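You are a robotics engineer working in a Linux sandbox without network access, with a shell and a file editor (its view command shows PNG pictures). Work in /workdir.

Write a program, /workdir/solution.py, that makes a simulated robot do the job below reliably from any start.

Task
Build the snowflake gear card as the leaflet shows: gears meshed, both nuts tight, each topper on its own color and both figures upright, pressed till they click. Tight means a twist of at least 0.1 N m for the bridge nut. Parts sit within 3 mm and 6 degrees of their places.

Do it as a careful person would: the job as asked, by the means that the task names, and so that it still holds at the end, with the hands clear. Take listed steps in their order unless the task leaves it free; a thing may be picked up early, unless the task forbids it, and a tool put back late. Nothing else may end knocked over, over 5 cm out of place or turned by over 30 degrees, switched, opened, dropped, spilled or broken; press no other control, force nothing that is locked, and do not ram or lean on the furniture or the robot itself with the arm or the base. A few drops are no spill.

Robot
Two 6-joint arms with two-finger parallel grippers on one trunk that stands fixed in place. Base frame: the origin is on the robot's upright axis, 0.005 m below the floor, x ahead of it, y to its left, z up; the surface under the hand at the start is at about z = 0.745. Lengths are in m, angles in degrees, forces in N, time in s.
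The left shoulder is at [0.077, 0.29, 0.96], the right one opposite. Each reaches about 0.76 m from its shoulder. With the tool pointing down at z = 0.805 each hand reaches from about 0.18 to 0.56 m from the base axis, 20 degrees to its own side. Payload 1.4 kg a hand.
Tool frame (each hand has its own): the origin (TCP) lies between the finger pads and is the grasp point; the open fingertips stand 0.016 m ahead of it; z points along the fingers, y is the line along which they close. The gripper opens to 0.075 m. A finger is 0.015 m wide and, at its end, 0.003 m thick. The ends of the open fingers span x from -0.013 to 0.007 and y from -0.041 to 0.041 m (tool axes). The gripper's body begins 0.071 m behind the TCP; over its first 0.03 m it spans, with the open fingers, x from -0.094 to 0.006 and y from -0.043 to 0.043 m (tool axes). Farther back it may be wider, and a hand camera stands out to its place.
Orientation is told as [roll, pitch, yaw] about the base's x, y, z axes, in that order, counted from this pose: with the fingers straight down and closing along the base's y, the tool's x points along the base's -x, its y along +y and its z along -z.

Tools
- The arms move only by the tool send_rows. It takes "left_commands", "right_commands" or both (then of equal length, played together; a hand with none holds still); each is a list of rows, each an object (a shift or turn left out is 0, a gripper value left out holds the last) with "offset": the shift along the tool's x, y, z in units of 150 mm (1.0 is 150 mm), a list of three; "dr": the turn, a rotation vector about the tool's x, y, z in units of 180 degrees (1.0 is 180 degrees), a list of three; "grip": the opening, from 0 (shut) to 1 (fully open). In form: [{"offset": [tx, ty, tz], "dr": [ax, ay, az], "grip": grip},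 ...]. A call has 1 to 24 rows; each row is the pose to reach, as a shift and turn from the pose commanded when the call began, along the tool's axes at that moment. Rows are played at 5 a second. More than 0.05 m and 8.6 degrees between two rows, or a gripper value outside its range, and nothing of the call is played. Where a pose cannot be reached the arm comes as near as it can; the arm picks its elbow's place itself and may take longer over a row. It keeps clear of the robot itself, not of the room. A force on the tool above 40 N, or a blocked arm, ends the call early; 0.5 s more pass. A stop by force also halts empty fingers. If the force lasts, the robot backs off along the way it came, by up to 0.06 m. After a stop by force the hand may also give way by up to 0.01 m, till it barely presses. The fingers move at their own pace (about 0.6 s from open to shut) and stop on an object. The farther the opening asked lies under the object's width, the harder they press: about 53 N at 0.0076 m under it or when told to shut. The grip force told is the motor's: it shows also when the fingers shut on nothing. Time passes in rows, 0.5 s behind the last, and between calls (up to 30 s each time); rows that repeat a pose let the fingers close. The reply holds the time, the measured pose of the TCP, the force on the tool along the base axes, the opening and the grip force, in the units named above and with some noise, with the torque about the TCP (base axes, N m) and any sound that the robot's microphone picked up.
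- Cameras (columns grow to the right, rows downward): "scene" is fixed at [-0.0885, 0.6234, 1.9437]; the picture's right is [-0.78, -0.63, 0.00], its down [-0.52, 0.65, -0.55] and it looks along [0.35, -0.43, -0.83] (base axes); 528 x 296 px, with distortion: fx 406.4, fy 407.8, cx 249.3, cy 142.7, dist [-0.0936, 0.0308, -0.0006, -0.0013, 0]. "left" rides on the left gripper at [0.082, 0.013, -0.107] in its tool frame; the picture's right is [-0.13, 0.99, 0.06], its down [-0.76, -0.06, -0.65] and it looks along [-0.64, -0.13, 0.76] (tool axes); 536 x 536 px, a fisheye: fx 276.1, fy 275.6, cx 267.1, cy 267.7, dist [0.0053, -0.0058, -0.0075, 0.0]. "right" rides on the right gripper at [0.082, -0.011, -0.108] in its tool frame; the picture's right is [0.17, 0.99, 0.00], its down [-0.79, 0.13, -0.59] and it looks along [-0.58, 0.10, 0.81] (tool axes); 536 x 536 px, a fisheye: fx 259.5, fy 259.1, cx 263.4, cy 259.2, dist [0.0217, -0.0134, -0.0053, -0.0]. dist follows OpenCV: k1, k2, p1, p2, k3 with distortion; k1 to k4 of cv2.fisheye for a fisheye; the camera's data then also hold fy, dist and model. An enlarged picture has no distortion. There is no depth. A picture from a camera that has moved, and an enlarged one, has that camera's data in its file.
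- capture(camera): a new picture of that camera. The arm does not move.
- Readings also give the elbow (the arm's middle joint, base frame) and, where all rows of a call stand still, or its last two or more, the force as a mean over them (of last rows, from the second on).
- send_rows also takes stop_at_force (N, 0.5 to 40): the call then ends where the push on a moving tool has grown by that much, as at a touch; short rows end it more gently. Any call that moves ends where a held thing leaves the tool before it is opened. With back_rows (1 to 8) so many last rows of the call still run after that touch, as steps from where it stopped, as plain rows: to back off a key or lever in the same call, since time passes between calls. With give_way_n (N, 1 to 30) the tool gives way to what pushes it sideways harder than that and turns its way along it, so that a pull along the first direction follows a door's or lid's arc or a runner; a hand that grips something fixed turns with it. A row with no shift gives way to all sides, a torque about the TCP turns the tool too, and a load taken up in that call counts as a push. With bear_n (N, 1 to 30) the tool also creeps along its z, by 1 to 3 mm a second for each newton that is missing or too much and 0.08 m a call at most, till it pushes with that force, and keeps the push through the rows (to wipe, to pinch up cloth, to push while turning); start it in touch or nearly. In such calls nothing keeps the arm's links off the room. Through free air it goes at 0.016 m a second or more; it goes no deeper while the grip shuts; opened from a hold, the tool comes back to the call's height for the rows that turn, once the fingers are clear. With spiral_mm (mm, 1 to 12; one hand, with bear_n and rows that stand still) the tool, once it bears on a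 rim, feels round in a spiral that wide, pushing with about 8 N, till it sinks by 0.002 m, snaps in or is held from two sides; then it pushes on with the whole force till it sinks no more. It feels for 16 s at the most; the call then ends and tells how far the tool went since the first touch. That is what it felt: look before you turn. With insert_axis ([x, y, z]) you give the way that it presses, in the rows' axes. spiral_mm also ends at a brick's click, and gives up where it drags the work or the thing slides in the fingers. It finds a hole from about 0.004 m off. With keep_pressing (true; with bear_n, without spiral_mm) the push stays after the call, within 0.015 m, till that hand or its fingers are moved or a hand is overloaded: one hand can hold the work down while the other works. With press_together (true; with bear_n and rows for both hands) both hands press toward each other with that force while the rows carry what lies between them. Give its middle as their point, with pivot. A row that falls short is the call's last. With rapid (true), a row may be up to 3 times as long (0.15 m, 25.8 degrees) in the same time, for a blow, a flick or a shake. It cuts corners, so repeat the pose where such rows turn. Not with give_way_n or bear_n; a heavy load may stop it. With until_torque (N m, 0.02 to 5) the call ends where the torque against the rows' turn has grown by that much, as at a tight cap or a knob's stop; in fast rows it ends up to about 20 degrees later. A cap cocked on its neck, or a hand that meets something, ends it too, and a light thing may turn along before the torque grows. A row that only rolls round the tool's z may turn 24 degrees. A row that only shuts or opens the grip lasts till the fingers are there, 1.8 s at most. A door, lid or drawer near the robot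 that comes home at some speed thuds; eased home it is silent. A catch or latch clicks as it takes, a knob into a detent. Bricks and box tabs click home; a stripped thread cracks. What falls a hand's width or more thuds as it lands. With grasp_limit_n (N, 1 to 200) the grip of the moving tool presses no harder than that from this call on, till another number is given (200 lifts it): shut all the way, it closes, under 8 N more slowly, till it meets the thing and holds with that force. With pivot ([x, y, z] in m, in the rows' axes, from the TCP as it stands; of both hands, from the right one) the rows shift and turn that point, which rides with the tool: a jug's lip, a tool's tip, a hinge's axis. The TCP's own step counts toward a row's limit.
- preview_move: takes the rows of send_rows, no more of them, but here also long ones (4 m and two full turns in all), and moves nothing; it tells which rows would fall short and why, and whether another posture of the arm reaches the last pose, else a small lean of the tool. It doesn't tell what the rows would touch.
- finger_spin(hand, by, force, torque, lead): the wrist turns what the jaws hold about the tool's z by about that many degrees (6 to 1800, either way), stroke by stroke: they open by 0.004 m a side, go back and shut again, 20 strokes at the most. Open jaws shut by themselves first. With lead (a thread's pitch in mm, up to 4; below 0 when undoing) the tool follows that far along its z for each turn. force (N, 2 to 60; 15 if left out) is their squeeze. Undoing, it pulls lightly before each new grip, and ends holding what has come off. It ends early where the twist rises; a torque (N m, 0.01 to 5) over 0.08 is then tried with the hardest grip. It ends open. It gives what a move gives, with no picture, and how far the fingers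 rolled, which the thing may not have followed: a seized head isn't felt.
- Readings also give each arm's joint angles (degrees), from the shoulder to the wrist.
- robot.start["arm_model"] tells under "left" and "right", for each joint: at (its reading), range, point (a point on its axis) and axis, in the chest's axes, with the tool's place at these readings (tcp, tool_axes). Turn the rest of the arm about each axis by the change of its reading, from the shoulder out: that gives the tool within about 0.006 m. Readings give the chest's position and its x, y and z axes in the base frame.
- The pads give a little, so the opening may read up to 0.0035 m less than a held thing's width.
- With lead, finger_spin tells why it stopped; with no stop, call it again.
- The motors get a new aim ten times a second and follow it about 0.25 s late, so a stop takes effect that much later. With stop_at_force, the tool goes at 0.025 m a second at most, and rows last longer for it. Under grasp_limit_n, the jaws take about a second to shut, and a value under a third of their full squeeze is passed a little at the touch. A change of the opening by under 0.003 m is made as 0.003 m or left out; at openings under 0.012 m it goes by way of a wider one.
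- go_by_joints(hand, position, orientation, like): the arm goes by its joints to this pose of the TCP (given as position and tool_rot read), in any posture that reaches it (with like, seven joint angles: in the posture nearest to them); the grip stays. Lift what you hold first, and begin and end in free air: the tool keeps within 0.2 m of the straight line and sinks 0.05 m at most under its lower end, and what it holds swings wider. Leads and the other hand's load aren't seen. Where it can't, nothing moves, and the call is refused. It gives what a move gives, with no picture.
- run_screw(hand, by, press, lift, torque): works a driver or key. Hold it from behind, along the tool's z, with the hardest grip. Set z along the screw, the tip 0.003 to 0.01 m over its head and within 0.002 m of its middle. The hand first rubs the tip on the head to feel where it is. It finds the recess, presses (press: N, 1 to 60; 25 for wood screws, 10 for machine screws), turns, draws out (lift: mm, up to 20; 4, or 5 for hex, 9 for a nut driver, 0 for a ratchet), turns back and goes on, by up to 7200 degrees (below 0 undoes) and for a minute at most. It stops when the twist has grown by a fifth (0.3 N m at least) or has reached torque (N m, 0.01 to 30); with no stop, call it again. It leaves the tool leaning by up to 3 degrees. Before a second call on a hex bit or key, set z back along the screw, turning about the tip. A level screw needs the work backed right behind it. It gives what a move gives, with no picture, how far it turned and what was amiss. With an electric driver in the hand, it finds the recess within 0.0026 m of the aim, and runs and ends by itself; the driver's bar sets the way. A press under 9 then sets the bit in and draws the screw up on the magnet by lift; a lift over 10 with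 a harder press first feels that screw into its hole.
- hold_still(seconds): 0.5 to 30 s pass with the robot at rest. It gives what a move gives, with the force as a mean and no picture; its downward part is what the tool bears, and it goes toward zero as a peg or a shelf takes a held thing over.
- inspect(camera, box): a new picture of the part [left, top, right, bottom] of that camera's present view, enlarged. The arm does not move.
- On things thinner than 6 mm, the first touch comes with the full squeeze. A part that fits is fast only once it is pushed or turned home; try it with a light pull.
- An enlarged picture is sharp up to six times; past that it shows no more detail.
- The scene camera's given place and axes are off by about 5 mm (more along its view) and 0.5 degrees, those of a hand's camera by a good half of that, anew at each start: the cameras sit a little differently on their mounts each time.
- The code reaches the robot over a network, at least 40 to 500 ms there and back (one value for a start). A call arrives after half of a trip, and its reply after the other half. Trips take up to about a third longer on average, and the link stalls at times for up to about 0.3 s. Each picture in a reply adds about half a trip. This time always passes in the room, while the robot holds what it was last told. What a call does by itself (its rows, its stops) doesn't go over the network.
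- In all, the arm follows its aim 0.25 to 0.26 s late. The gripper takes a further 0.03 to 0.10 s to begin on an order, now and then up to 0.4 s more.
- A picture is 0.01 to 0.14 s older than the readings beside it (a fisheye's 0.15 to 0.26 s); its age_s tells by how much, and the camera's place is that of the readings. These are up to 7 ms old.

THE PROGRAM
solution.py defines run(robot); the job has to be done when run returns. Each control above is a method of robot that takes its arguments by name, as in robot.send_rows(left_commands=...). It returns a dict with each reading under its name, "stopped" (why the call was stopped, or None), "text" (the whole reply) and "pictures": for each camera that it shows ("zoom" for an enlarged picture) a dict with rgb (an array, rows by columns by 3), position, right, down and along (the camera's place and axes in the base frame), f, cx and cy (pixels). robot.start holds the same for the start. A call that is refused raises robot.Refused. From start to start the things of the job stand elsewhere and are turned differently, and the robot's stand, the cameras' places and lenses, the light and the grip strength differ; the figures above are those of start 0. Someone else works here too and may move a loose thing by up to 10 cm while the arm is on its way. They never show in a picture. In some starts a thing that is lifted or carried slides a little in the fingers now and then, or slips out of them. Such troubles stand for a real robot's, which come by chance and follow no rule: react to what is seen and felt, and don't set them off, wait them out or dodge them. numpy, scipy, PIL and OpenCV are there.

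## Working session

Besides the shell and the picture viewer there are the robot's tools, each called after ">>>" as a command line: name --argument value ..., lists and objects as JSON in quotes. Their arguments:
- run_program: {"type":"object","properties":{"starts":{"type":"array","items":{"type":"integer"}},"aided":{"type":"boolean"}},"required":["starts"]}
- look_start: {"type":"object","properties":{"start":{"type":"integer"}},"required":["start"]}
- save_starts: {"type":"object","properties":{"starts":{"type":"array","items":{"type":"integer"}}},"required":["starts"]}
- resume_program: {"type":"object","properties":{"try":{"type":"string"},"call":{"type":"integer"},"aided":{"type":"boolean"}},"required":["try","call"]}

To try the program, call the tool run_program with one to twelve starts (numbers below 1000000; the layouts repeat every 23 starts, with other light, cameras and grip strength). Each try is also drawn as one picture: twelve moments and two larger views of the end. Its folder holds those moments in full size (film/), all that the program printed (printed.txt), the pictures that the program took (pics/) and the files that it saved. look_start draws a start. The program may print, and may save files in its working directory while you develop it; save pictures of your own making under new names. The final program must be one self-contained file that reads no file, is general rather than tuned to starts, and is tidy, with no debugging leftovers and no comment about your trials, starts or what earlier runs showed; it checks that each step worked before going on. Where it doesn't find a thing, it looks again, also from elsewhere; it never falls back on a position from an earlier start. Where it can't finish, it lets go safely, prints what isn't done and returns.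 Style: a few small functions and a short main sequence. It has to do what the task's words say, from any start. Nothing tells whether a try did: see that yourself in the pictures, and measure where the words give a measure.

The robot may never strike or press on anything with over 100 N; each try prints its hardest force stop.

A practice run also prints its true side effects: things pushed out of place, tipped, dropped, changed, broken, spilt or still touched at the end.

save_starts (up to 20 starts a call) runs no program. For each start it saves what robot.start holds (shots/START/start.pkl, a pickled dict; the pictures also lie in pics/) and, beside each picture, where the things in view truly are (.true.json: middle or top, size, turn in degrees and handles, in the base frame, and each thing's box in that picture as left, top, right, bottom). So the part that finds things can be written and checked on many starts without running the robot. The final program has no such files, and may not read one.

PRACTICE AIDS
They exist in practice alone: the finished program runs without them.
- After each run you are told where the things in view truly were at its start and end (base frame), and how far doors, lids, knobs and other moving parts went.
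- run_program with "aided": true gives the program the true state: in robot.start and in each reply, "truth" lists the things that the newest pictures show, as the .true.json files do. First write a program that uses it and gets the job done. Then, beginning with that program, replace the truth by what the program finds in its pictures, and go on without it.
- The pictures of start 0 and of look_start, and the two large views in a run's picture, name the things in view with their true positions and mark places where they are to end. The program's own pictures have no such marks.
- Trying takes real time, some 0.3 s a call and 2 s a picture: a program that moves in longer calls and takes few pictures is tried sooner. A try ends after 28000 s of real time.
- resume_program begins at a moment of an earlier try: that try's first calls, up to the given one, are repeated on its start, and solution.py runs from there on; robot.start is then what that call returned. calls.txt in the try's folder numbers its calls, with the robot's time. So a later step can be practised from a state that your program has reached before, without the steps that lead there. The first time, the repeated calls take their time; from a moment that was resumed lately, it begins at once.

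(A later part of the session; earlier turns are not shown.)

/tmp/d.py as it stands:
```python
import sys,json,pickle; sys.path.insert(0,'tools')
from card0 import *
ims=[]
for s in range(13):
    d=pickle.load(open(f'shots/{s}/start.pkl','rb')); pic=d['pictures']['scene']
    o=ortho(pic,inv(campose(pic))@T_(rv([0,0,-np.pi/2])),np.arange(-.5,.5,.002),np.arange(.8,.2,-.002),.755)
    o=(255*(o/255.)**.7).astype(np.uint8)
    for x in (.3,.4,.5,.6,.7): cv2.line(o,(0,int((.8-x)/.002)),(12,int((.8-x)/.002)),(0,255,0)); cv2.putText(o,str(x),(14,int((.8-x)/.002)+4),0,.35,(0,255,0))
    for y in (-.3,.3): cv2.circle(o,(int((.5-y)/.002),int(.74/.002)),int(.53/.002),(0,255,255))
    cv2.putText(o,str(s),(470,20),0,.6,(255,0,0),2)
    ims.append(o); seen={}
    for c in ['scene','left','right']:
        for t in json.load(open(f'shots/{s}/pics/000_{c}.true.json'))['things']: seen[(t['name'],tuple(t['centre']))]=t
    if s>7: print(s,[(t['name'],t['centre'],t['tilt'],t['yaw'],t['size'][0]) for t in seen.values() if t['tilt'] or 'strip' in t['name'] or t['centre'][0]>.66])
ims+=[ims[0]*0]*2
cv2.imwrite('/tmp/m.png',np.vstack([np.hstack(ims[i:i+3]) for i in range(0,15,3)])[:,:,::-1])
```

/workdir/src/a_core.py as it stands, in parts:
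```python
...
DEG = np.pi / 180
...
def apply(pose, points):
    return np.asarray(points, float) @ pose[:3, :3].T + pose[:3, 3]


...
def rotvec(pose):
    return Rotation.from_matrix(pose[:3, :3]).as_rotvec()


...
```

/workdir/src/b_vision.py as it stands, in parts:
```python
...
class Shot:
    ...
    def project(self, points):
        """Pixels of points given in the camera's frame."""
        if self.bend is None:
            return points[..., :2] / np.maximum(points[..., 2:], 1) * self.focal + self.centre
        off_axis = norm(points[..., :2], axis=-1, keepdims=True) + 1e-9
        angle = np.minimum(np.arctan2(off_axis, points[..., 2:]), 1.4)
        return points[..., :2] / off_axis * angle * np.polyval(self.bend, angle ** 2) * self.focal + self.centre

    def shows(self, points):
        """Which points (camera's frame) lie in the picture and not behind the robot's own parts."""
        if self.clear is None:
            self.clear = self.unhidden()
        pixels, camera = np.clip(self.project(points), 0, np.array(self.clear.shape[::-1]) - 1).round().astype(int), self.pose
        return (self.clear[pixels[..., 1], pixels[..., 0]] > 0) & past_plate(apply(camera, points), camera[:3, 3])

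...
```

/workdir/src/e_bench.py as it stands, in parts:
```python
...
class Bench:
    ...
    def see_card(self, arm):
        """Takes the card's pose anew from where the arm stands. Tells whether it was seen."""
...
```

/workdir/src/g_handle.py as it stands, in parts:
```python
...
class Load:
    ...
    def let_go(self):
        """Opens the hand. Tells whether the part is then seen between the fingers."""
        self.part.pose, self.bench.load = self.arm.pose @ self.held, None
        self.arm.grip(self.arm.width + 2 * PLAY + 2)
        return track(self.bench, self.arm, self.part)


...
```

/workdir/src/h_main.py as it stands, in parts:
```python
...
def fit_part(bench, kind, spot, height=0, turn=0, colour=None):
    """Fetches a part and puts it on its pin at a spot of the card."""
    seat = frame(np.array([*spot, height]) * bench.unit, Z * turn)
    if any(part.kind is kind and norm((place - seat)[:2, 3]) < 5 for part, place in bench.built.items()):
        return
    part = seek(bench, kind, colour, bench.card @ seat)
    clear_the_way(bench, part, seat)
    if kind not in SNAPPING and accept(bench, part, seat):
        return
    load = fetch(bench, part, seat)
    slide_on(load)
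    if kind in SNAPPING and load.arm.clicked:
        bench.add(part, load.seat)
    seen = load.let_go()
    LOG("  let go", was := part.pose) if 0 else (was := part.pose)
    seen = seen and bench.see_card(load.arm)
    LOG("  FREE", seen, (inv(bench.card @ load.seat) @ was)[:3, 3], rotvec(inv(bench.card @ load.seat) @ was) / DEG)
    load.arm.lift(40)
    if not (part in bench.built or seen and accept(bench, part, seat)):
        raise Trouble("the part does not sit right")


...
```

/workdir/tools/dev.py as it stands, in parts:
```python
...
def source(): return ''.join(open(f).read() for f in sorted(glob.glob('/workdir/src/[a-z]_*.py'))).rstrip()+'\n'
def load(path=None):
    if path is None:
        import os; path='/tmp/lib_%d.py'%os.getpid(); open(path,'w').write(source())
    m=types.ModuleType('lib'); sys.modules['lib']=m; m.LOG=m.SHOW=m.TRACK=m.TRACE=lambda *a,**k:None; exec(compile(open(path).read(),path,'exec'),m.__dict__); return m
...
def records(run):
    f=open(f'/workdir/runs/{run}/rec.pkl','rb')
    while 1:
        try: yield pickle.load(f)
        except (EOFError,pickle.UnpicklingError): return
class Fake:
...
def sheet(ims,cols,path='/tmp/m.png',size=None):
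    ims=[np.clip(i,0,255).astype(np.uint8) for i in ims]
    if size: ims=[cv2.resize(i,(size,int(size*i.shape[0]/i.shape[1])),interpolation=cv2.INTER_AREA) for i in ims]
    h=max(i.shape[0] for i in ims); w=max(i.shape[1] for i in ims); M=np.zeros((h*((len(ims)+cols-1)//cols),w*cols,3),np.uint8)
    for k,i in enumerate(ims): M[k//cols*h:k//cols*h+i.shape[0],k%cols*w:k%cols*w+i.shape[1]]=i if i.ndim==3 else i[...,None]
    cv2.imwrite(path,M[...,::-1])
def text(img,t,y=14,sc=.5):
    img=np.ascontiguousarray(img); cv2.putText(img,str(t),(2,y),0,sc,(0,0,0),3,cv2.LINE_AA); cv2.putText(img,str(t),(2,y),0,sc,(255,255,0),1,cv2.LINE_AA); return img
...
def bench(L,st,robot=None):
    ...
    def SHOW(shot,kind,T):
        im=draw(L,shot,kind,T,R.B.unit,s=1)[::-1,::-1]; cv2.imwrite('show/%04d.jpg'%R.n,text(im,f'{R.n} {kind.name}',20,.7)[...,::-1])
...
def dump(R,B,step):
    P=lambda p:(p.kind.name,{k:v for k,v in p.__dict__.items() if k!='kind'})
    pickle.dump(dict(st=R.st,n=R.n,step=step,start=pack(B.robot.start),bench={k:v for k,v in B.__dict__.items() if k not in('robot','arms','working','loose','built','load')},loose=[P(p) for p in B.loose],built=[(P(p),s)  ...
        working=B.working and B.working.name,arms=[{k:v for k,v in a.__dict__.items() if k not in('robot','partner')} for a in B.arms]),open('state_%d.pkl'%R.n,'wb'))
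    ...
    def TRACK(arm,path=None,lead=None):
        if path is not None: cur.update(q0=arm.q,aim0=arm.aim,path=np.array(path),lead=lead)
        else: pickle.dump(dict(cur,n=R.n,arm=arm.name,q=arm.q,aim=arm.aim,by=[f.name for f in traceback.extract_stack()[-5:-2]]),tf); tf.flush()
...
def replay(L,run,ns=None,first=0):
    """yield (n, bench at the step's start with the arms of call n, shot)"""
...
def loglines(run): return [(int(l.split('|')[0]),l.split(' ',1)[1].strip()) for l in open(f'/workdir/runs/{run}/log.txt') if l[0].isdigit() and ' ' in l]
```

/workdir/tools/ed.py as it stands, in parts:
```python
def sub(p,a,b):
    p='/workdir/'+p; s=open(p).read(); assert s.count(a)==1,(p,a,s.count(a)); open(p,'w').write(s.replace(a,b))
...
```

```bash
cd /workdir; cat tools/dev.py; cat tools/tr.sh tools/lg.sh tools/show.py tools/ed.py; ls runs/035_start36; du -sh runs
```

```text
import sys,pickle,glob,types,cv2,time,traceback,numpy as np
cv2.setNumThreads(1)
np.set_printoptions(suppress=True,linewidth=220,precision=2)
def source(): return ''.join(open(f).read() for f in sorted(glob.glob('/workdir/src/[a-z]_*.py'))).rstrip()+'\n'
def load(path=None):
    if path is None:
        import os; path='/tmp/lib_%d.py'%os.getpid(); open(path,'w').write(source())
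    m=types.ModuleType('lib'); sys.modules['lib']=m; m.LOG=m.SHOW=m.TRACK=m.TRACE=lambda *a,**k:None; exec(compile(open(path).read(),path,'exec'),m.__dict__); return m
def pack(r):
    r=dict(r)
    if r.get('pictures'): r['pictures']={k:dict(p,rgb=cv2.imencode('.png',p['rgb'],[cv2.IMWRITE_PNG_COMPRESSION,1])[1].tobytes()) for k,p in r['pictures'].items()}
    return r
def unpack(r):
    r=dict(r)
    if r.get('pictures'): r['pictures']={k:dict(p,rgb=cv2.imdecode(np.frombuffer(p['rgb'],np.uint8),1)) for k,p in r['pictures'].items()}
    return r
class Rec:
    def __init__(s,robot):
        s.robot=robot; s.start=robot.start; s.Refused=robot.Refused; s.f=open('rec.pkl','wb'); s.n=0; s.tag=None; s.t=0; s.t0=time.time()
        pickle.dump(('start',{},pack(robot.start),None),s.f); s.out=open('log.txt','w')
    def log(s,*a): print('%d|%.0f'%(s.n,s.t),*a,file=s.out,flush=True)
    def __getattr__(s,name):
        def call(**kw):
            s.n+=1
            if time.time()-s.t0>10000: s.log('TIME CAP'); raise SystemExit
            try: r=getattr(s.robot,name)(**kw)
            except s.Refused as e:
                pickle.dump((name,kw,{'refused':str(e)},s.tag),s.f); s.log('REFUSED',name,e); raise
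            s.t=r.get('time_s',s.t)
            pickle.dump((name,kw,pack(r),s.tag),s.f); s.f.flush()
            if name not in('preview_move','capture','inspect'):
                for l in r['text'].split('\n'):
                    if not l.startswith(('left_','right_','time_s','chest','left joints allow','right joints allow')): s.log('TEXT',l)
            return r
        return call
def records(run):
    f=open(f'/workdir/runs/{run}/rec.pkl','rb')
    while 1:
        try: yield pickle.load(f)
        except (EOFError,pickle.UnpicklingError): return
class Fake:
    class Refused(Exception): pass
    def __init__(s,start): s.start=unpack(start)
def shots(L,run,want=lambda tag:True):
    """yield (n, tag, arm, shot or None, reply)"""
    it=records(run); robot=Fake(next(it)[2]); arms={h:L.Arm(robot,h) for h in('left','right')}
    for n,(name,kw,r,tag) in enumerate(it,1):
        h=kw.get('camera') or kw.get('hand') or ('left' if 'left_commands' in kw else 'right')
        if h not in arms: continue
        a=arms[h]
        if h+'_position' in r: a.read(r)
        if r.get('pictures') and want(tag): yield n,tag,a,a.shot(list(unpack(r)['pictures'].values())[0]),r
def draw(L,shot,shape,pose,unit,img=None,s=2,col=(0,255,0),mask=True):
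    if img is None: img=cv2.resize(shot.rgb,None,fx=s,fy=s,interpolation=cv2.INTER_CUBIC)
    S=shape.seen_from(np.linalg.inv(pose)[:3,3]/unit); px=shot.project(L.apply(pose,S[:,:3]*unit))
    for p in px[shot.shows(L.apply(pose,S[:,:3]*unit))|(not mask)]: cv2.circle(img,tuple(int(v) for v in np.clip((p+.5)*s-.5,-1e4,1e4)*8),6,col,-1,cv2.LINE_AA,3)
    return img
def sheet(ims,cols,path='/tmp/m.png',size=None):
    ims=[np.clip(i,0,255).astype(np.uint8) for i in ims]
    if size: ims=[cv2.resize(i,(size,int(size*i.shape[0]/i.shape[1])),interpolation=cv2.INTER_AREA) for i in ims]
    h=max(i.shape[0] for i in ims); w=max(i.shape[1] for i in ims); M=np.zeros((h*((len(ims)+cols-1)//cols),w*cols,3),np.uint8)
    for k,i in enumerate(ims): M[k//cols*h:k//cols*h+i.shape[0],k%cols*w:k%cols*w+i.shape[1]]=i if i.ndim==3 else i[...,None]
    cv2.imwrite(path,M[...,::-1])
def text(img,t,y=14,sc=.5):
    img=np.ascontiguousarray(img); cv2.putText(img,str(t),(2,y),0,sc,(0,0,0),3,cv2.LINE_AA); cv2.putText(img,str(t),(2,y),0,sc,(255,255,0),1,cv2.LINE_AA); return img
def calshots(L,run,want):
    cal=pickle.load(open(f'/workdir/runs/{run}/cal.pkl','rb')); out=[]
    for n,tag,a,shot,r in shots(L,run,want):
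        setcal(a,cal); out.append((tag,shot,r.get('truth')))
    return cal,out
def setcal(a,cal):
    for k,v in zip(('errors','mount','drift','fade'),cal['arms'][a.name]): setattr(a,k,v)
def getcal(arms): return {a.name:(a.errors,a.mount,a.drift,a.fade) for a in arms}
def truth(st):
    import json; out=[]
    ls=[json.load(open(f)) for f in glob.glob(f'/workdir/shots/{st}/pics/*.true.json')]
    ls+=[r.get('truth') or [] for _,_,r,_ in records(f'014_start{st}')]
    for l in ls:
        if isinstance(l,dict): l=l.get('things') or l.get('truth') or []
        for t in l:
            if 'centre' in t and not any(o['name']==t['name'] and np.linalg.norm(np.subtract(o['centre'],t['centre']))<.004 for o in out): out.append(t)
    return out
def kindname(n): return next((k for k in('topper','spacer','nut','strip','mug') if k in n),'gingerbread man' if 'ginger' in n else n)
def bench(L,st,robot=None):
    fs=sorted(glob.glob(f'/workdir/runs/0[3-9]*_start{st}/state_*.pkl'),key=lambda f:(-int(f.split('/')[3][:3]),int(f.split('_')[-1][:-4])))
    if fs and st!=12: return undump(L,fs[0])[0]
    run=f'014_start{st}'; cal=pickle.load(open(f'/workdir/runs/{run}/cal.pkl','rb'))
    B=L.Bench(robot or Fake(next(records(run))[2])); B.card=cal['card']; B.unit=cal['unit']
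    for a in B.arms: setcal(a,cal)
    B.board,B.leaflet,P=pickle.load(open(f'/workdir/runs/{run}/map.pkl','rb')); K={k.name:k for k in L.KINDS}
    for n,pose,m,t in P:
        p=L.Part(K[n],pose@L.frame(L.X*2.6*B.unit*(n=='mug'))); p.merit,p.tint=m,t; B.loose.append(p)
    return B
def setup(robot):
    import os
    L=load(); R=Rec(robot); L.LOG=R.log; os.makedirs('show',exist_ok=True); R.st=int(os.getcwd().split('start')[-1].split('_')[0]); R.unit=None
    def SHOW(shot,kind,T):
        im=draw(L,shot,kind,T,R.B.unit,s=1)[::-1,::-1]; cv2.imwrite('show/%04d.jpg'%R.n,text(im,f'{R.n} {kind.name}',20,.7)[...,::-1])
    L.SHOW=SHOW
    return L,R
def save_state(R,B,extra=None):
    P=lambda p:(p.kind.name,{k:v for k,v in p.__dict__.items() if k!='kind'})
    pickle.dump(dict(st=R.st,n=R.n,card=B.card,loose=[P(p) for p in B.loose],built=[(P(p),s) for p,s in B.built.items()],working=B.arms.index(B.working),extra=extra,
        arms=[{k:getattr(a,k) for k in('q','aim','slack','width')} for a in B.arms]),open('state_%d.pkl'%R.n,'wb')); R.log('STATE',R.n)
def load_state(L,R,path):
    S=pickle.load(open(path,'rb')); B=bench(L,S['st']); R.start=B.robot.start; B.robot=R; R.n=S['n']; K={k.name:k for k in L.KINDS}
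    def P(x): p=L.Part(K[x[0]],None); p.__dict__.update(x[1]); return p
    for a,d in zip(B.arms,S['arms']): a.robot=R; a.__dict__.update(d)
    B.card=S['card']; B.loose=[P(x) for x in S['loose']]; B.built={P(x):s for x,s in S['built']}; B.working=B.arms[S['working']]; R.B=B
    return B,S['extra']
def pics(L,st,run,first=0):
    """calibrated shots of a (resumed) run by call number"""
    B=bench(L,st); arms={a.name:a for a in B.arms}; out={}; it=records(run); next(it)
    for n,(name,kw,r,tag) in enumerate(it,first+1):
        h=kw.get('camera') or kw.get('hand') or ('left' if 'left_commands' in kw else 'right')
        if h not in arms: continue
        if h+'_position' in r: arms[h].read(r)
        if r.get('pictures'): out[n]=arms[h].shot(list(unpack(r)['pictures'].values())[0]); out[n].truth=r.get('truth')
    return B,out

# ---- full runs
def dump(R,B,step):
    P=lambda p:(p.kind.name,{k:v for k,v in p.__dict__.items() if k!='kind'})
    pickle.dump(dict(st=R.st,n=R.n,step=step,start=pack(B.robot.start),bench={k:v for k,v in B.__dict__.items() if k not in('robot','arms','working','loose','built','load')},loose=[P(p) for p in B.loose],built=[(P(p),s) for p,s in B.built.items()],
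        working=B.working and B.working.name,arms=[{k:v for k,v in a.__dict__.items() if k not in('robot','partner')} for a in B.arms]),open('state_%d.pkl'%R.n,'wb'))
def undump(L,path,R=None):
    S=pickle.load(open(path,'rb')); F=Fake(S['start']); B=L.Bench(F); K={k.name:k for k in L.KINDS}
    if R: R.start=F.start; R.n=S['n']; R.B=B; B.robot=R
    def P(x): p=L.Part(K[x[0]],None); p.__dict__.update(x[1]); return p
    for a,d in zip(B.arms,S['arms']): a.robot=B.robot; a.__dict__.update(d)
    B.__dict__.update(S['bench']); B.loose=[P(x) for x in S['loose']]; B.built={P(x):s for x,s in S['built']}; B.working=next((a for a in B.arms if a.name==S['working']),None)
    return B,S['step']
def full(robot,state=None,upto=None,patch=None):
    L,R=setup(robot); L.TRACE=lambda:' < '.join('%s:%d'%(f.name,f.lineno) for f in traceback.extract_tb(sys.exc_info()[2])[::-1])+' '+str(sys.exc_info()[1])
    open('lib.py','w').write(source()); tf=open('follow.pkl','wb'); cur={}
    def TRACK(arm,path=None,lead=None):
        if path is not None: cur.update(q0=arm.q,aim0=arm.aim,path=np.array(path),lead=lead)
        else: pickle.dump(dict(cur,n=R.n,arm=arm.name,q=arm.q,aim=arm.aim,by=[f.name for f in traceback.extract_stack()[-5:-2]]),tf); tf.flush()
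    L.TRACK=TRACK; steps=L.leaflet_steps(); first=0; persist=L.persist
    if state:
        B,first=undump(L,state,R); L.calibrate=lambda b:None; survey=L.survey
        def skip(b): L.survey=survey
        L.survey=skip
    else: R.B=B=L.Bench(R)
    L.Bench=lambda r:B; L.leaflet_steps=lambda:steps[first:upto]; k=[first]
    def P(bench,tries,step,*a):
        if step is not L.calibrate: dump(R,B,k[0]); R.log('=== STEP',k[0],steps[k[0]][0],'cpu %.0f'%time.process_time()); k[0]+=1
        return persist(bench,tries,step,*a)
    L.persist=P
    if patch: patch(L,R,B)
    try: L.run(R)
    except SystemExit: print('time cap')
    except Exception: R.log(traceback.format_exc()); print(traceback.format_exc()[-600:])
    R.log('END')
def replay(L,run,ns=None,first=0):
    """yield (n, bench at the step's start with the arms of call n, shot)"""
    states={int(f.split('_')[-1][:-4]):f for f in glob.glob(f'/workdir/runs/{run}/state_*.pkl')}; B=None; it=records(run); next(it)
    if first: B,_=undump(L,states[first])
    for n,(name,kw,r,tag) in enumerate(it,first+1):
        if B:
            for a in B.arms:
                if a.name+'_position' in r: a.read(r)
            if r.get('pictures') and (ns is None or n in ns):
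                s=next(a for a in B.arms if a.name==kw['camera']).shot(list(unpack(r)['pictures'].values())[0]); s.truth=r.get('truth'); yield n,B,s
        if n in states: B,_=undump(L,states[n])
        if ns is not None and n>max(ns,default=0): return
def loglines(run): return [(int(l.split('|')[0]),l.split(' ',1)[1].strip()) for l in open(f'/workdir/runs/{run}/log.txt') if l[0].isdigit() and ' ' in l]
#!/bin/bash
# troubles of a batch
for r in $(ls -d /workdir/runs/$1_start* | sort -V); do echo "## $(basename $r) $(stat -c %y $r/log.txt | cut -c12-16)"; awk '/=== STEP/{s=$4" "$5" "$6" "$7} /TROUBLE|Traceback|REFUSED|Error|TEXT (stopped|heard)/ && !/torque grew|heard: snap$/{print "["s"]",$0}' $r/log.txt | sed -E 's/ < persist:[0-9]+//; s/:[0-9]+//g; s/; the commanded pose is now the measured one//; s/ cpu\]/]/' | cut -c1-${W:-170} | head -${N:-6}; done
#!/bin/bash
awk -F'|' -v a=$2 -v b=$3 '$1>=a && $1<=b' /workdir/runs/$1/log.txt | grep -vE "${4:-NOTHING}" | sed -E 's/\|[0-9]+//; s/  */ /g; s/\[ /[/g; s/ \]/]/g; s/ < persist:[0-9]+//; s/:[0-9]+//g; s/; the commanded pose is now the measured one//' | cut -c1-${W:-150}
import sys,glob; sys.path.insert(0,'/workdir/tools')
from dev import *
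# show.py size run:lo:hi ...
size=int(sys.argv[1]); F=[]
for a in sys.argv[2:]:
    run,lo,hi=a.split(':'); F+=[(run,f) for f in sorted(glob.glob(f'/workdir/runs/{run}/show/*.jpg')) if int(lo)<=int(f[-8:-4])<=int(hi)]
sheet([text(cv2.imread(f)[...,::-1],r[9:],45,.7) for r,f in F],min(len(F),1800//size),size=size); print(len(F))
def sub(p,a,b):
    p='/workdir/'+p; s=open(p).read(); assert s.count(a)==1,(p,a,s.count(a)); open(p,'w').write(s.replace(a,b))
def cut(p,a,b,new):
    p='/workdir/'+p; s=open(p).read(); i=s.index(a); j=s.index(b,i) if b else len(s); open(p,'w').write(s[:i]+new+s[j:])
A,B,C,D,E,F,G,H='src/a_core.py','src/b_vision.py','src/c_kit.py','src/d_calib.py','src/e_bench.py','src/f_plan.py','src/g_handle.py','src/h_main.py'
calls.txt
film
film.png
follow.pkl
lib.py
log.txt
pics
printed.txt
rec.pkl
show
solution.py
state_108.pkl
state_1129.pkl
state_1203.pkl
state_164.pkl
state_187.pkl
state_249.pkl
state_275.pkl
state_298.pkl
state_323.pkl
state_349.pkl
state_412.pkl
state_476.pkl
state_543.pkl
state_585.pkl
state_709.pkl
state_780.pkl
state_839.pkl
state_903.pkl
state_930.pkl
11G	runs
```

```bash
cd /workdir; for r in runs/035_start*; do echo "== $r"; grep -E "DROP|GIVEN UP" $r/log.txt | cut -c1-130; done
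```

```text
== runs/035_start36
120|258 DROP ('red gear', None, 0) [-224.59   50.91   45.96]
202|394 DROP ('yellow gear', None, 2) [-156.99   55.09   44.79]
363|684 DROP ('spacer', None, 7) [ 189.8  -169.05   41.89]
423|801 DROP ('strip', None, 8) [  17.71 -105.27   48.47]
494|942 DROP ('nut', None, 9) [296.35 -33.21  46.36]
598|1128 DROP ('topper', 'teal', 11) [119.32  13.04  43.13]
701|1356 GIVEN UP the part is not where it was
722|1399 DROP ('topper', 'pink', 11) [90.76 77.41 44.89]
791|1527 DROP ('topper', 'blue', 12) [199.47  80.5   56.95]
855|1643 DROP ('topper', 'yellow', 13) [257.17  54.23  57.84]
946|1805 DROP ('topper', 'red', 15) [106.99 -16.57  58.93]
1121|2116 GIVEN UP the topper is nowhere to be seen
1148|2175 DROP ('gingerbread man', None, 15) [  46.45 -143.53   58.25]
1218|2324 DROP ('mug', None, 16) [-107.46 -105.26   56.93]
1393|2629 GIVEN UP the mug is nowhere to be seen
== runs/035_start37
166|325 DROP ('yellow gear', None, 2) [-35.95  45.7   41.59]
237|445 DROP ('blue gear', None, 3) [-21.93  37.36  39.03]
351|642 DROP ('spacer', None, 6) [-48.45 -91.54  41.88]
422|765 DROP ('spacer', None, 7) [ 84.72 -45.58  39.4 ]
507|928 DROP ('nut', None, 9) [-119.73   24.08   46.06]
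1151|2115 GIVEN UP the part is not where it was
1171|2149 DROP ('topper', 'teal', 10) [102.16  58.52  40.66]
1235|2256 DROP ('topper', 'pink', 11) [54.29 34.25 54.16]
1322|2402 DROP ('topper', 'blue', 12) [288.11  79.32  54.72]
1391|2537 DROP ('topper', 'yellow', 13) [29.09 50.73 55.75]
1464|2654 DROP ('topper', 'green', 14) [-25.23  96.12  54.18]
1642|2966 GIVEN UP the topper is nowhere to be seen
1663|3012 DROP ('topper', 'red', 14) [  60.84 -169.5    50.41]
1731|3146 DROP ('gingerbread man', None, 15) [  82.83 -122.87   54.06]
1910|3455 GIVEN UP the gingerbread man is nowhere to be seen
== runs/035_start38
156|297 DROP ('green gear', None, 1) [-185.79    8.19   43.67]
262|473 DROP ('pink gear', None, 4) [47.33 31.44 36.28]
359|656 DROP ('spacer', None, 6) [-128.76   26.56   47.68]
437|790 DROP ('spacer', None, 7) [169.56 -33.83  49.  ]
499|916 DROP ('strip', None, 8) [ -52.1  -152.98   51.22]
564|1051 DROP ('nut', None, 9) [ 111.73 -114.57   40.05]
626|1170 DROP ('nut', None, 10) [182.94   8.42  42.2 ]
692|1289 DROP ('topper', 'teal', 11) [174.73  37.36  41.24]
868|1585 GIVEN UP the topper is nowhere to be seen
890|1634 DROP ('topper', 'pink', 11) [39.32 50.05 42.69]
961|1752 DROP ('topper', 'blue', 12) [220.96 -54.34  54.12]
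1046|1883 DROP ('topper', 'green', 14) [24.81 66.06 53.46]
1227|2184 GIVEN UP the topper is nowhere to be seen
1255|2251 DROP ('topper', 'red', 14) [-26.08   5.98  50.1 ]
1322|2368 DROP ('gingerbread man', None, 15) [195.2  -39.56  54.34]
1392|2501 DROP ('mug', None, 16) [-361.32 -178.31   53.72]
== runs/035_start39
166|321 DROP ('yellow gear', None, 2) [-276.08   44.6    41.14]
266|489 DROP ('teal gear', None, 5) [-217.71  -28.35   41.31]
326|593 DROP ('spacer', None, 6) [-174.04    7.82   47.62]
383|696 DROP ('spacer', None, 7) [122.41  26.11  47.38]
486|893 DROP ('nut', None, 9) [-82.06 -18.55  42.38]
548|1004 DROP ('nut', None, 10) [  70.39 -152.16   40.33]
618|1127 DROP ('topper', 'teal', 11) [82.31 18.82 42.85]
988|1768 DROP ('topper', 'pink', 12) [106.93 -51.42  51.43]
1103|1951 DROP ('topper', 'green', 15) [269.93  48.12  53.95]
1164|2065 DROP ('topper', 'red', 16) [-59.69  32.69  53.93]
1341|2371 GIVEN UP the topper is nowhere to be seen
1363|2424 DROP ('gingerbread man', None, 16) [47.85 -8.71 52.23]
== runs/035_start40
194|339 DROP ('blue gear', None, 3) [-55.48  18.17  43.33]
327|557 DROP ('spacer', None, 6) [-105.55    7.63   46.03]
392|666 DROP ('spacer', None, 7) [130.89  27.37  48.53]
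456|786 DROP ('strip', None, 8) [39.15 26.03 49.28]
546|954 DROP ('nut', None, 9) [-95.04 -30.26  40.42]
753|1312 GIVEN UP the part is not where it was
773|1349 DROP ('topper', 'teal', 10) [98.63 28.16 45.62]
834|1451 DROP ('topper', 'pink', 11) [54.45 36.71 43.81]
1007|1726 DROP ('topper', 'blue', 12) [238.84   2.53  55.02]
1142|1946 DROP ('topper', 'red', 15) [-85.34  30.09  41.18]
1206|2050 DROP ('gingerbread man', None, 16) [ 175.6  -162.9    53.08]
1284|2199 DROP ('mug', None, 17) [-154.77 -106.61   52.78]
== runs/035_start41
161|367 DROP ('yellow gear', None, 2) [-143.73   39.05   43.04]
246|546 DROP ('pink gear', None, 4) [54.48 38.38 34.15]
352|766 DROP ('spacer', None, 6) [-283.17   37.52   45.  ]
414|900 DROP ('spacer', None, 7) [304.1  -91.36  45.76]
480|1058 DROP ('strip', None, 8) [ 39.08 -50.07  46.88]
543|1209 DROP ('nut', None, 9) [-77.55  12.05  45.55]
603|1327 DROP ('nut', None, 10) [ 204.03 -111.65   42.77]
715|1571 DROP ('topper', 'blue', 13) [74.94 40.83 58.73]
892|1942 GIVEN UP the topper is nowhere to be seen
936|2045 DROP ('topper', 'green', 14) [101.19  97.67  57.71]
1003|2205 DROP ('topper', 'red', 15) [ 253.08 -123.25   58.63]
1141|2534 DROP ('mug', None, 17) [-149.28  -88.06   57.19]
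== runs/035_start42
144|330 DROP ('green gear', None, 1) [-102.73   13.79   40.66]
227|495 DROP ('blue gear', None, 3) [13.67 18.49 40.53]
385|819 DROP ('spacer', None, 7) [129.3   24.37  48.76]
449|965 DROP ('strip', None, 8) [   8.82 -136.34   46.98]
551|1184 DROP ('nut', None, 10) [250.2  -59.88  43.81]
616|1315 DROP ('topper', 'teal', 11) [86.72 19.22 43.76]
793|1672 GIVEN UP the topper is nowhere to be seen
818|1730 DROP ('topper', 'pink', 11) [258.44 105.08  42.79]
877|1852 DROP ('topper', 'blue', 12) [34.25 24.74 54.07]
1055|2213 GIVEN UP the topper is nowhere to be seen
1126|2362 DROP ('topper', 'green', 13) [-6.84 79.76 54.8 ]
1199|2531 DROP ('topper', 'red', 14) [-92.11  28.52  56.84]
== runs/035_start43
159|370 DROP ('green gear', None, 1) [-92.25  32.58  44.33]
258|559 DROP ('pink gear', None, 4) [-54.   114.32  47.83]
337|723 DROP ('spacer', None, 6) [-213.79  -93.08   40.89]
397|852 DROP ('spacer', None, 7) [188.48  30.91  44.35]
604|1314 GIVEN UP the spacer is nowhere to be seen
== runs/035_start44
120|281 DROP ('red gear', None, 0) [-89.15  35.44  41.38]
178|392 DROP ('green gear', None, 1) [-176.71   36.21   39.64]
256|540 DROP ('blue gear', None, 3) [13.1  21.85 33.  ]
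333|711 DROP ('pink gear', None, 4) [53.44 34.47 42.26]
475|1059 DROP ('strip', None, 4) [ -35.41 -136.65   48.3 ]
787|1775 GIVEN UP the pink gear is nowhere to be seen
859|1938 DROP ('spacer', None, 6) [143.35  24.13  47.99]
1013|2317 DROP ('nut', None, 9) [301.4  -25.29  43.74]
== runs/035_start45
331|706 DROP ('spacer', None, 7) [273.01 -18.98  42.35]
393|839 DROP ('strip', None, 8) [   4.31 -156.08   46.45]
442|948 DROP ('nut', None, 9) [-118.42   31.92   49.49]
571|1264 GIVEN UP the part is not where it was
620|1364 DROP ('topper', 'teal', 10) [88.26 18.69 47.07]
827|1814 GIVEN UP the part is not where it was
847|1861 DROP ('topper', 'pink', 10) [56.12 39.71 44.39]
909|1995 DROP ('topper', 'blue', 11) [15.93 19.58 48.62]
1265|2741 GIVEN UP the topper is nowhere to be seen
1338|2904 DROP ('topper', 'red', 13) [182.32 -87.81  56.16]
1402|3050 DROP ('gingerbread man', None, 14) [ 307.33 -189.     55.01]
1527|3335 DROP ('mug', None, 15) [-306.84  -67.69   52.95]
== runs/035_start46
145|276 DROP ('green gear', None, 1) [-237.32  -41.49   43.83]
248|428 DROP ('pink gear', None, 4) [-113.23   52.57   41.22]
382|659 DROP ('spacer', None, 7) [169.1   24.92  44.66]
483|873 DROP ('nut', None, 9) [ 60.24 -99.18  42.95]
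598|1144 GIVEN UP the part is not where it was
762|1494 DROP ('topper', 'pink', 11) [57.81 38.42 50.97]
871|1691 DROP ('topper', 'yellow', 13) [-17.32  37.5   52.24]
931|1785 DROP ('topper', 'green', 14) [-19.81  86.82  60.03]
998|1899 DROP ('topper', 'red', 15) [126.82   8.32  59.48]
1063|2042 DROP ('gingerbread man', None, 16) [225.25 -21.43  57.1 ]
1149|2215 DROP ('mug', None, 17) [-16.34   5.65  56.78]
1325|2498 GIVEN UP the mug is nowhere to be seen
== runs/035_start47
191|341 DROP ('blue gear', None, 3) [-272.22   63.44   42.33]
252|438 DROP ('pink gear', None, 4) [50.08 34.93 33.84]
328|582 DROP ('teal gear', None, 5) [-180.76   59.1    38.17]
390|680 DROP ('spacer', None, 6) [-122.06   24.96   47.46]
449|774 DROP ('spacer', None, 7) [156.31 -51.52  39.48]
542|951 DROP ('nut', None, 9) [-116.68   21.47   47.08]
624|1071 DROP ('topper', 'teal', 11) [140.54  82.92  42.12]
683|1170 DROP ('topper', 'pink', 12) [141.25  40.07  51.17]
748|1276 DROP ('topper', 'blue', 13) [227.82  61.13  54.95]
819|1397 DROP ('topper', 'yellow', 14) [-17.53  35.1   44.43]
916|1569 DROP ('topper', 'green', 15) [110.46 108.04  41.92]
987|1690 DROP ('topper', 'red', 16) [178.05  21.5   50.88]
1054|1800 DROP ('gingerbread man', None, 17) [  6.02 -42.58  53.27]
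```

```bash
cd /workdir; rm -rf runs/*/pics; cat > /tmp/e.py <<'E'
import sys; sys.path.insert(0,'/workdir/tools')
from ed import *
sub(H,'''    seen = load.let_go()
    LOG("  let go", was := part.pose) if 0 else (was := part.pose)
    seen = seen and bench.see_card(load.arm)
    LOG("  FREE", seen, (inv(bench.card @ load.seat) @ was)[:3, 3], rotvec(inv(bench.card @ load.seat) @ was) / DEG)
''','''    seen = load.let_go() and bench.see_card(load.arm)
    LOG("  FREE", seen, (inv(bench.card @ load.seat) @ part.pose)[:3, 3], rotvec(inv(bench.card @ load.seat) @ part.pose) / DEG)
''')
E
python /tmp/e.py
cat > tools/final.py <<'E'
import sys,re; sys.path.insert(0,'/workdir/tools')
from dev import source
s=''.join(l for l in source().splitlines(True) if not re.match(r'\s*(LOG|SHOW|TRACK)\(',l))
assert not re.search(r'LOG|SHOW\(|TRACK\(|TRACE',s)
compile(s,'x','exec'); open(sys.argv[1] if len(sys.argv)>1 else '/workdir/solution.py','w').write(s); print(s.count('\n'),'lines')
E
python tools/final.py; python -m pyflakes solution.py 2>&1 | head; cp -r src /tmp/src_bak5
```

```text
1607 lines
python3.13: No module named pyflakes
```

```bash
cd /workdir; grep -h TROUBLE runs/035_start*/log.txt | sed -E 's/^[0-9|]+ TROUBLE [0-9]+ //; s/:[0-9]+//g; s/ < persist//' | sort | uniq -c | sort -rn | cut -c1-200
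```

```text
    146 sight < examine < clear_the_way < fit_part the part is not where it was
     94 bad < follow < swing < swing < travel < carry < drop_carry < fetch < fit_part dropped
     24 sight < examine < clear_the_way < fit_part < fit_gear the part is not where it was
     24 bad < follow < swing < swing < travel < carry < drop_carry < fetch < fit_part < fit_gear dropped
     10 sight < straddle < take < fetch < fit_part the part is not where it was
      6 straddle < take < fetch < fit_part the part has moved
      5 bad < follow < swing < swing < travel < carry < drop_carry < put_down < relay < clear_the_way < fit_part dropped
      2 sight < straddle < take < fetch < fit_part < fit_gear the part is not where it was
      2 look < slide_on < fit_part the part is not in the hand as it should be
      1 slide_on < fit_part the part does not go on
      1 sight < examine < set_aside < seek < fit_part < fit_gear the part is not where it was
      1 play < follow < glide < slide_on < fit_part out of reach
      1 play < follow < glide < lift < lift < fetch < fit_part stopped in row 6 (left hand): the held thing left the tool; the commanded pose is now the measured one
      1 fit_part the part does not sit right
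      1 bad < follow < swing < swing < travel < carry < drop_carry < put_down < relay < set_aside < seek < fit_part < fit_gear dropped
```

>>> run_program --starts '[48,59]'

```text
start 48: the program ran to its end; ended at 1603 s after 993 calls; force stops 0; side effects: none; picture: runs/036_start48/film.png
truly, at the start (base frame, m): red gear middle [0.451, 0.15, 0.765], turned 33.0 degrees; green gear middle [0.508, 0.347, 0.763], turned -106.0 degrees; yellow gear middle [0.417, 0.29, 0.765], turned 10.0 degrees; blue gear middle [0.516, 0.213, 0.765], turned 125.0 degrees; pink gear middle [0.601, 0.3, 0.765], turned 154.0 degrees; teal gear middle [0.315, 0.268, 0.765], turned -15.0 degrees; steel spacer middle [0.367, 0.053, 0.759], turned -89.0 degrees; steel spacer middle [0.534, -0.296, 0.759], turned -133.0 degrees; white bridge strip middle [0.4, -0.203, 0.762], turned -89.0 degrees; red snowflake topper middle [0.556, -0.185, 0.764], turned 156.0 degrees; green snowflake topper middle [0.635, 0.021, 0.759], turned -118.0 degrees; yellow snowflake topper middle [0.647, -0.249, 0.759], turned -79.0 degrees; blue snowflake topper middle [0.699, -0.308, 0.753], turned 167.0 degrees; pink snowflake topper middle [0.371, -0.366, 0.759], turned 170.0 degrees; teal snowflake topper middle [0.637, -0.297, 0.759], turned -137.0 degrees; bridge nut middle [0.561, -0.336, 0.759], turned -58.0 degrees
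truly, at the end (base frame, m): red gear middle [0.568, 0.048, 0.77], turned 41.0 degrees; green gear middle [0.553, 0.017, 0.77], turned -173.0 degrees; yellow gear middle [0.568, -0.015, 0.77], turned -18.0 degrees; blue gear middle [0.554, -0.048, 0.77], turned 94.0 degrees; pink gear middle [0.569, -0.082, 0.77], turned 103.0 degrees; teal gear middle [0.555, -0.113, 0.77], turned -66.0 degrees; steel spacer middle [0.561, 0.083, 0.765], turned -46.0 degrees; white bridge strip middle [0.561, -0.033, 0.772], turned -90.0 degrees; red snowflake topper middle [0.568, 0.048, 0.788], turned 125.0 degrees; green snowflake topper middle [0.553, 0.017, 0.783], turned -104.0 degrees; yellow snowflake topper middle [0.568, -0.015, 0.783], turned -59.0 degrees; blue snowflake topper middle [0.554, -0.048, 0.783], turned -169.0 degrees; pink snowflake topper middle [0.569, -0.083, 0.783], turned -114.0 degrees; teal snowflake topper middle [0.555, -0.113, 0.783], turned -120.0 degrees; bridge nut middle [0.56, 0.084, 0.779], turned 74.0 degrees; bridge nut middle [0.562, -0.151, 0.779], turned 71.0 degrees
The card is built.

start 59: the program ran to its end; ended at 1319 s after 818 calls; force stops 0; side effects: none; picture: runs/036_start59/film.png
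truly, at the start (base frame, m): red gear middle [0.487, 0.348, 0.745], turned 170.0 degrees; green gear middle [0.349, 0.311, 0.751], turned -67.0 degrees; yellow gear middle [0.496, 0.257, 0.751], turned 177.0 degrees; blue gear middle [0.601, 0.273, 0.751], turned 103.0 degrees; pink gear middle [0.266, 0.231, 0.751], turned 120.0 degrees; teal gear middle [0.47, 0.175, 0.751], turned -175.0 degrees; steel spacer middle [0.398, 0.298, 0.744], turned 11.0 degrees; steel spacer middle [0.287, -0.22, 0.744], turned -141.0 degrees; white bridge strip middle [0.331, -0.054, 0.75], turned -85.0 degrees; red snowflake topper middle [0.274, -0.326, 0.75], turned 16.0 degrees; green snowflake topper middle [0.56, -0.34, 0.744], turned -10.0 degrees; yellow snowflake topper middle [0.507, -0.341, 0.744], turned 62.0 degrees; blue snowflake topper middle [0.555, -0.252, 0.744], turned 156.0 degrees; pink snowflake topper middle [0.577, -0.137, 0.744], turned 46.0 degrees; teal snowflake topper middle [0.371, -0.311, 0.744], turned -145.0 degrees; bridge nut middle [0.385, -0.381, 0.738], turned 121.0 degrees
truly, at the end (base frame, m): green gear middle [0.489, 0.035, 0.757], turned -46.0 degrees; yellow gear middle [0.507, -0.001, 0.757], turned 137.0 degrees; blue gear middle [0.491, -0.04, 0.757], turned 52.0 degrees; pink gear middle [0.51, -0.079, 0.757], turned 133.0 degrees; teal gear middle [0.494, -0.114, 0.757], turned 152.0 degrees; white bridge strip middle [0.5, -0.023, 0.759], turned -88.0 degrees; red snowflake topper middle [0.505, 0.071, 0.777], turned 132.0 degrees; green snowflake topper middle [0.489, 0.035, 0.771], turned 37.0 degrees; yellow snowflake topper middle [0.507, -0.001, 0.771], turned 97.0 degrees; blue snowflake topper middle [0.491,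 -0.04, 0.771], turned -178.0 degrees; pink snowflake topper middle [0.51, -0.079, 0.771], turned 72.0 degrees; teal snowflake topper middle [0.494, -0.114, 0.771], turned -148.0 degrees; bridge nut middle [0.504, -0.157, 0.768], turned 151.0 degrees; bridge nut middle [0.495, 0.112, 0.768], turned -4.0 degrees; gingerbread figure middle [0.427, 0.065, 0.75], turned -88.0 degrees; cocoa mug figure middle [0.433, -0.115, 0.75], turned -88.0 degrees
The card is built.
```

View /workdir/runs/036_start59/film.png

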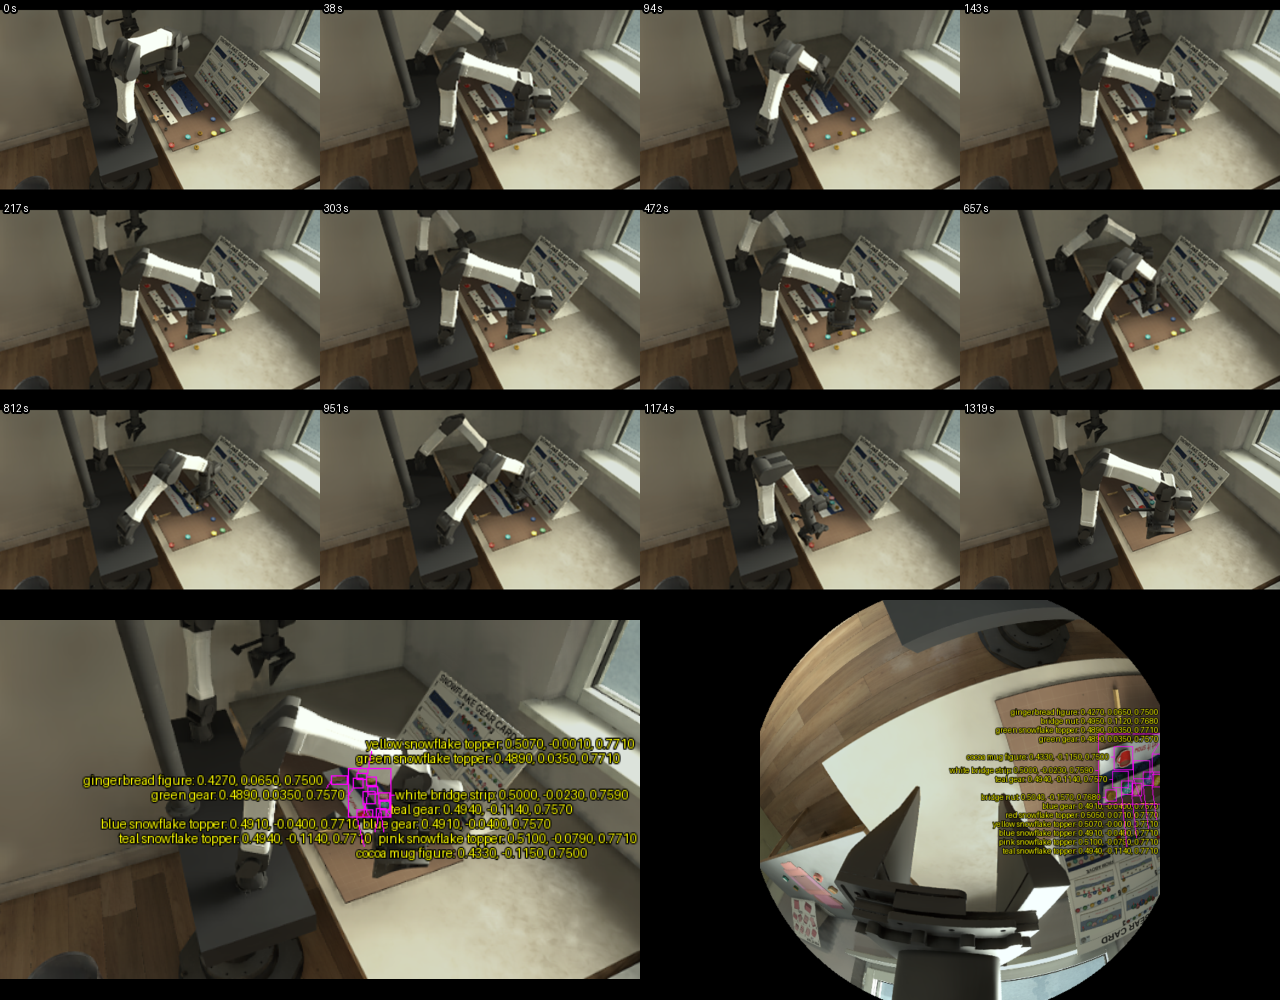

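```bash
cd /workdir; cp solution.py /tmp/sol_safe036.py; rm -rf runs/036*/pics; cat > /tmp/f1.py <<'E'
import sys; sys.path.insert(0,'/workdir/tools')
from dev import *
run='035_start38'
for n,(name,kw,r,tag) in enumerate(records(run)):
    if n in range(720,730) and r.get('truth'):
        print(n,name)
        for t in r['truth'][:40]:
            if 'teal snow' in t['name']: print(t)
    if n>730: break
E
python /tmp/f1.py
```

```text
720 inspect
{'name': 'teal snowflake topper', 'centre': [0.517, -0.295, 0.758], 'size': [0.027, 0.027, 0.011], 'yaw': 46.0, 'tilt': 180, 'foot_top_z': [0.753, 0.764]}
721 send_rows
{'name': 'teal snowflake topper', 'centre': [0.517, -0.295, 0.758], 'size': [0.027, 0.027, 0.011], 'yaw': 46.0, 'tilt': 180, 'foot_top_z': [0.753, 0.764]}
722 inspect
{'name': 'teal snowflake topper', 'centre': [0.517, -0.295, 0.758], 'size': [0.027, 0.027, 0.011], 'yaw': 46.0, 'tilt': 180, 'foot_top_z': [0.753, 0.764]}
723 send_rows
{'name': 'teal snowflake topper', 'centre': [0.517, -0.295, 0.758], 'size': [0.027, 0.027, 0.011], 'yaw': 46.0, 'tilt': 180, 'foot_top_z': [0.753, 0.764]}
724 inspect
{'name': 'teal snowflake topper', 'centre': [0.517, -0.295, 0.758], 'size': [0.027, 0.027, 0.011], 'yaw': 46.0, 'tilt': 180, 'foot_top_z': [0.753, 0.764]}
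725 send_rows
{'name': 'teal snowflake topper', 'centre': [0.517, -0.295, 0.758], 'size': [0.027, 0.027, 0.011], 'yaw': 46.0, 'tilt': 180, 'foot_top_z': [0.753, 0.764]}
726 inspect
{'name': 'teal snowflake topper', 'centre': [0.517, -0.295, 0.758], 'size': [0.027, 0.027, 0.011], 'yaw': 46.0, 'tilt': 180, 'foot_top_z': [0.753, 0.764]}
727 send_rows
{'name': 'teal snowflake topper', 'centre': [0.517, -0.295, 0.758], 'size': [0.027, 0.027, 0.011], 'yaw': 46.0, 'tilt': 180, 'foot_top_z': [0.753, 0.764]}
728 inspect
{'name': 'teal snowflake topper', 'centre': [0.517, -0.295, 0.758], 'size': [0.027, 0.027, 0.011], 'yaw': 46.0, 'tilt': 180, 'foot_top_z': [0.753, 0.764]}
729 send_rows
{'name': 'teal snowflake topper', 'centre': [0.517, -0.295, 0.758], 'size': [0.027, 0.027, 0.011], 'yaw': 46.0, 'tilt': 180, 'foot_top_z': [0.753, 0.764]}
```

```bash
cd /workdir; ls -la --time-style=full-iso runs/036_start48 runs/036_start59 | grep -E "solution|film.png"; cat > /tmp/f2.py <<'E'
import sys; sys.path.insert(0,'/workdir/tools')
from dev import *
L=load()
out=[]
for st in range(36,48):
    run=f'035_start{st}'; ups=[n for n,l in loglines(run) if l.startswith('GIVEN')]
    if not ups: continue
    seen={}
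    for n,(name,kw,r,tag) in enumerate(records(run)):
        if name=='inspect':
            for t in r.get('truth') or []:
                if t.get('tilt',0)>12 and any(0<u-n<170 for u in ups): seen.setdefault((t['name'],tuple(np.round(t['centre'],2))),[]).append((n,t))
    for k,v in seen.items():
        print(st,ups,v[0][0],v[-1][0],v[-1][1]['name'],v[-1][1]['centre'],v[-1][1]['tilt'],v[-1][1]['foot_top_z']); out.append((run,[n for n,_ in v],v[-1][1]))
pickle.dump(out,open('/tmp/fallen.pkl','wb'))
E
python /tmp/f2.py
```

```text
-rw-r--r--  1 agent agent 1336356 1970-01-01 00:00:00.000000000 +0000 film.png
-rw-r--r--  1 agent agent   80191 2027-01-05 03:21:19.776585078 +0000 solution.py
-rw-r--r--  1 agent agent 1281916 1970-01-01 00:00:00.000000000 +0000 film.png
-rw-r--r--  1 agent agent   80191 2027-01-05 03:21:16.720821330 +0000 solution.py
36 [701, 1121, 1393] 613 1391 teal snowflake topper [0.477, -0.213, 0.744] 180 [0.738, 0.75]
36 [701, 1121, 1393] 960 1391 red snowflake topper [0.349, -0.193, 0.752] 94 [0.734, 0.769]
37 [1151, 1642, 1910] 983 1908 bridge nut [0.423, 0.199, 0.759] 90 [0.743, 0.776]
37 [1151, 1642, 1910] 1478 1908 green snowflake topper [0.546, 0.224, 0.748] 180 [0.742, 0.754]
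38 [868, 1227] 706 1225 teal snowflake topper [0.517, -0.295, 0.758] 180 [0.753, 0.764]
38 [868, 1227] 1063 1225 green snowflake topper [0.593, -0.132, 0.764] 180 [0.758, 0.77]
39 [1341] 1178 1339 red snowflake topper [0.558, -0.028, 0.781] 17 [0.766, 0.795]
40 [753] 585 745 bridge nut [0.363, 0.031, 0.752] 90 [0.737, 0.768]
41 [892] 729 890 blue snowflake topper [0.409, -0.086, 0.758] 94 [0.738, 0.777]
42 [793, 1055] 631 1053 steel spacer [0.552, -0.187, 0.75] 180 [0.744, 0.756]
42 [793, 1055] 631 1053 teal snowflake topper [0.597, -0.185, 0.749] 154 [0.736, 0.762]
42 [793, 1055] 893 1053 blue snowflake topper [0.584, -0.154, 0.757] 131 [0.742, 0.772]
43 [604] 436 602 steel spacer [0.561, -0.136, 0.759] 90 [0.748, 0.77]
43 [604] 436 526 white bridge strip [0.403, 0.105, 0.763] 21 [0.751, 0.774]
44 [787] 621 785 yellow gear [0.541, 0.017, 0.775] 31 [0.754, 0.796]
44 [787] 621 785 pink gear [0.559, -0.004, 0.778] 59 [0.75, 0.805]
45 [571, 827, 1265] 457 1263 bridge nut [0.499, -0.008, 0.749] 180 [0.743, 0.756]
45 [571, 827, 1265] 659 1263 teal snowflake topper [0.485, -0.184, 0.753] 162 [0.741, 0.764]
45 [571, 827, 1265] 1096 1263 blue snowflake topper [0.429, -0.109, 0.779] 94 [0.759, 0.799]
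46 [598, 1325] 499 590 bridge nut [0.366, -0.07, 0.757] 180 [0.751, 0.763]
46 [598, 1325] 1162 1323 bridge nut [0.515, -0.082, 0.787] 180 [0.781, 0.793]
```

```bash
cd /workdir; cat > /tmp/f3.py <<'E'
import sys; sys.path.insert(0,'/workdir/tools')
from dev import *
L=load()
F=pickle.load(open('/tmp/fallen.pkl','rb')); ims=[]; keep=[]
for run,ns,t in F:
    c=np.array(t['centre'])*1000; best=[]
    for n,B,s in replay(L,run,set(ns[:45])):
        if s.bend is not None: continue
        tt=[x for x in s.truth if x['name']==t['name'] and np.linalg.norm(np.array(x['centre'])*1000-c)<5]
        p=L.apply(L.inv(s.pose),c)
        if not tt or not s.shows(p+25*np.array([L.X,-L.X,L.Y,-L.Y])).all(): continue
        best.append((s.focal[0]/p[2],n,s,p))
    best.sort(key=lambda b:-b[0])
    for sc,n,s,p in best[:2]:
        px=s.project(p); h=int(38*sc); im=cv2.getRectSubPix(s.rgb,(2*h,2*h),tuple(map(float,px)))[::-1,::-1]
        ims.append(text(cv2.resize(im,(220,220),interpolation=cv2.INTER_CUBIC),f"{run[9:]} {n} t{t['tilt']} {sc:.1f}"))
sheet(ims,8)
E
python /tmp/f3.py
```

```text
(no output)
```

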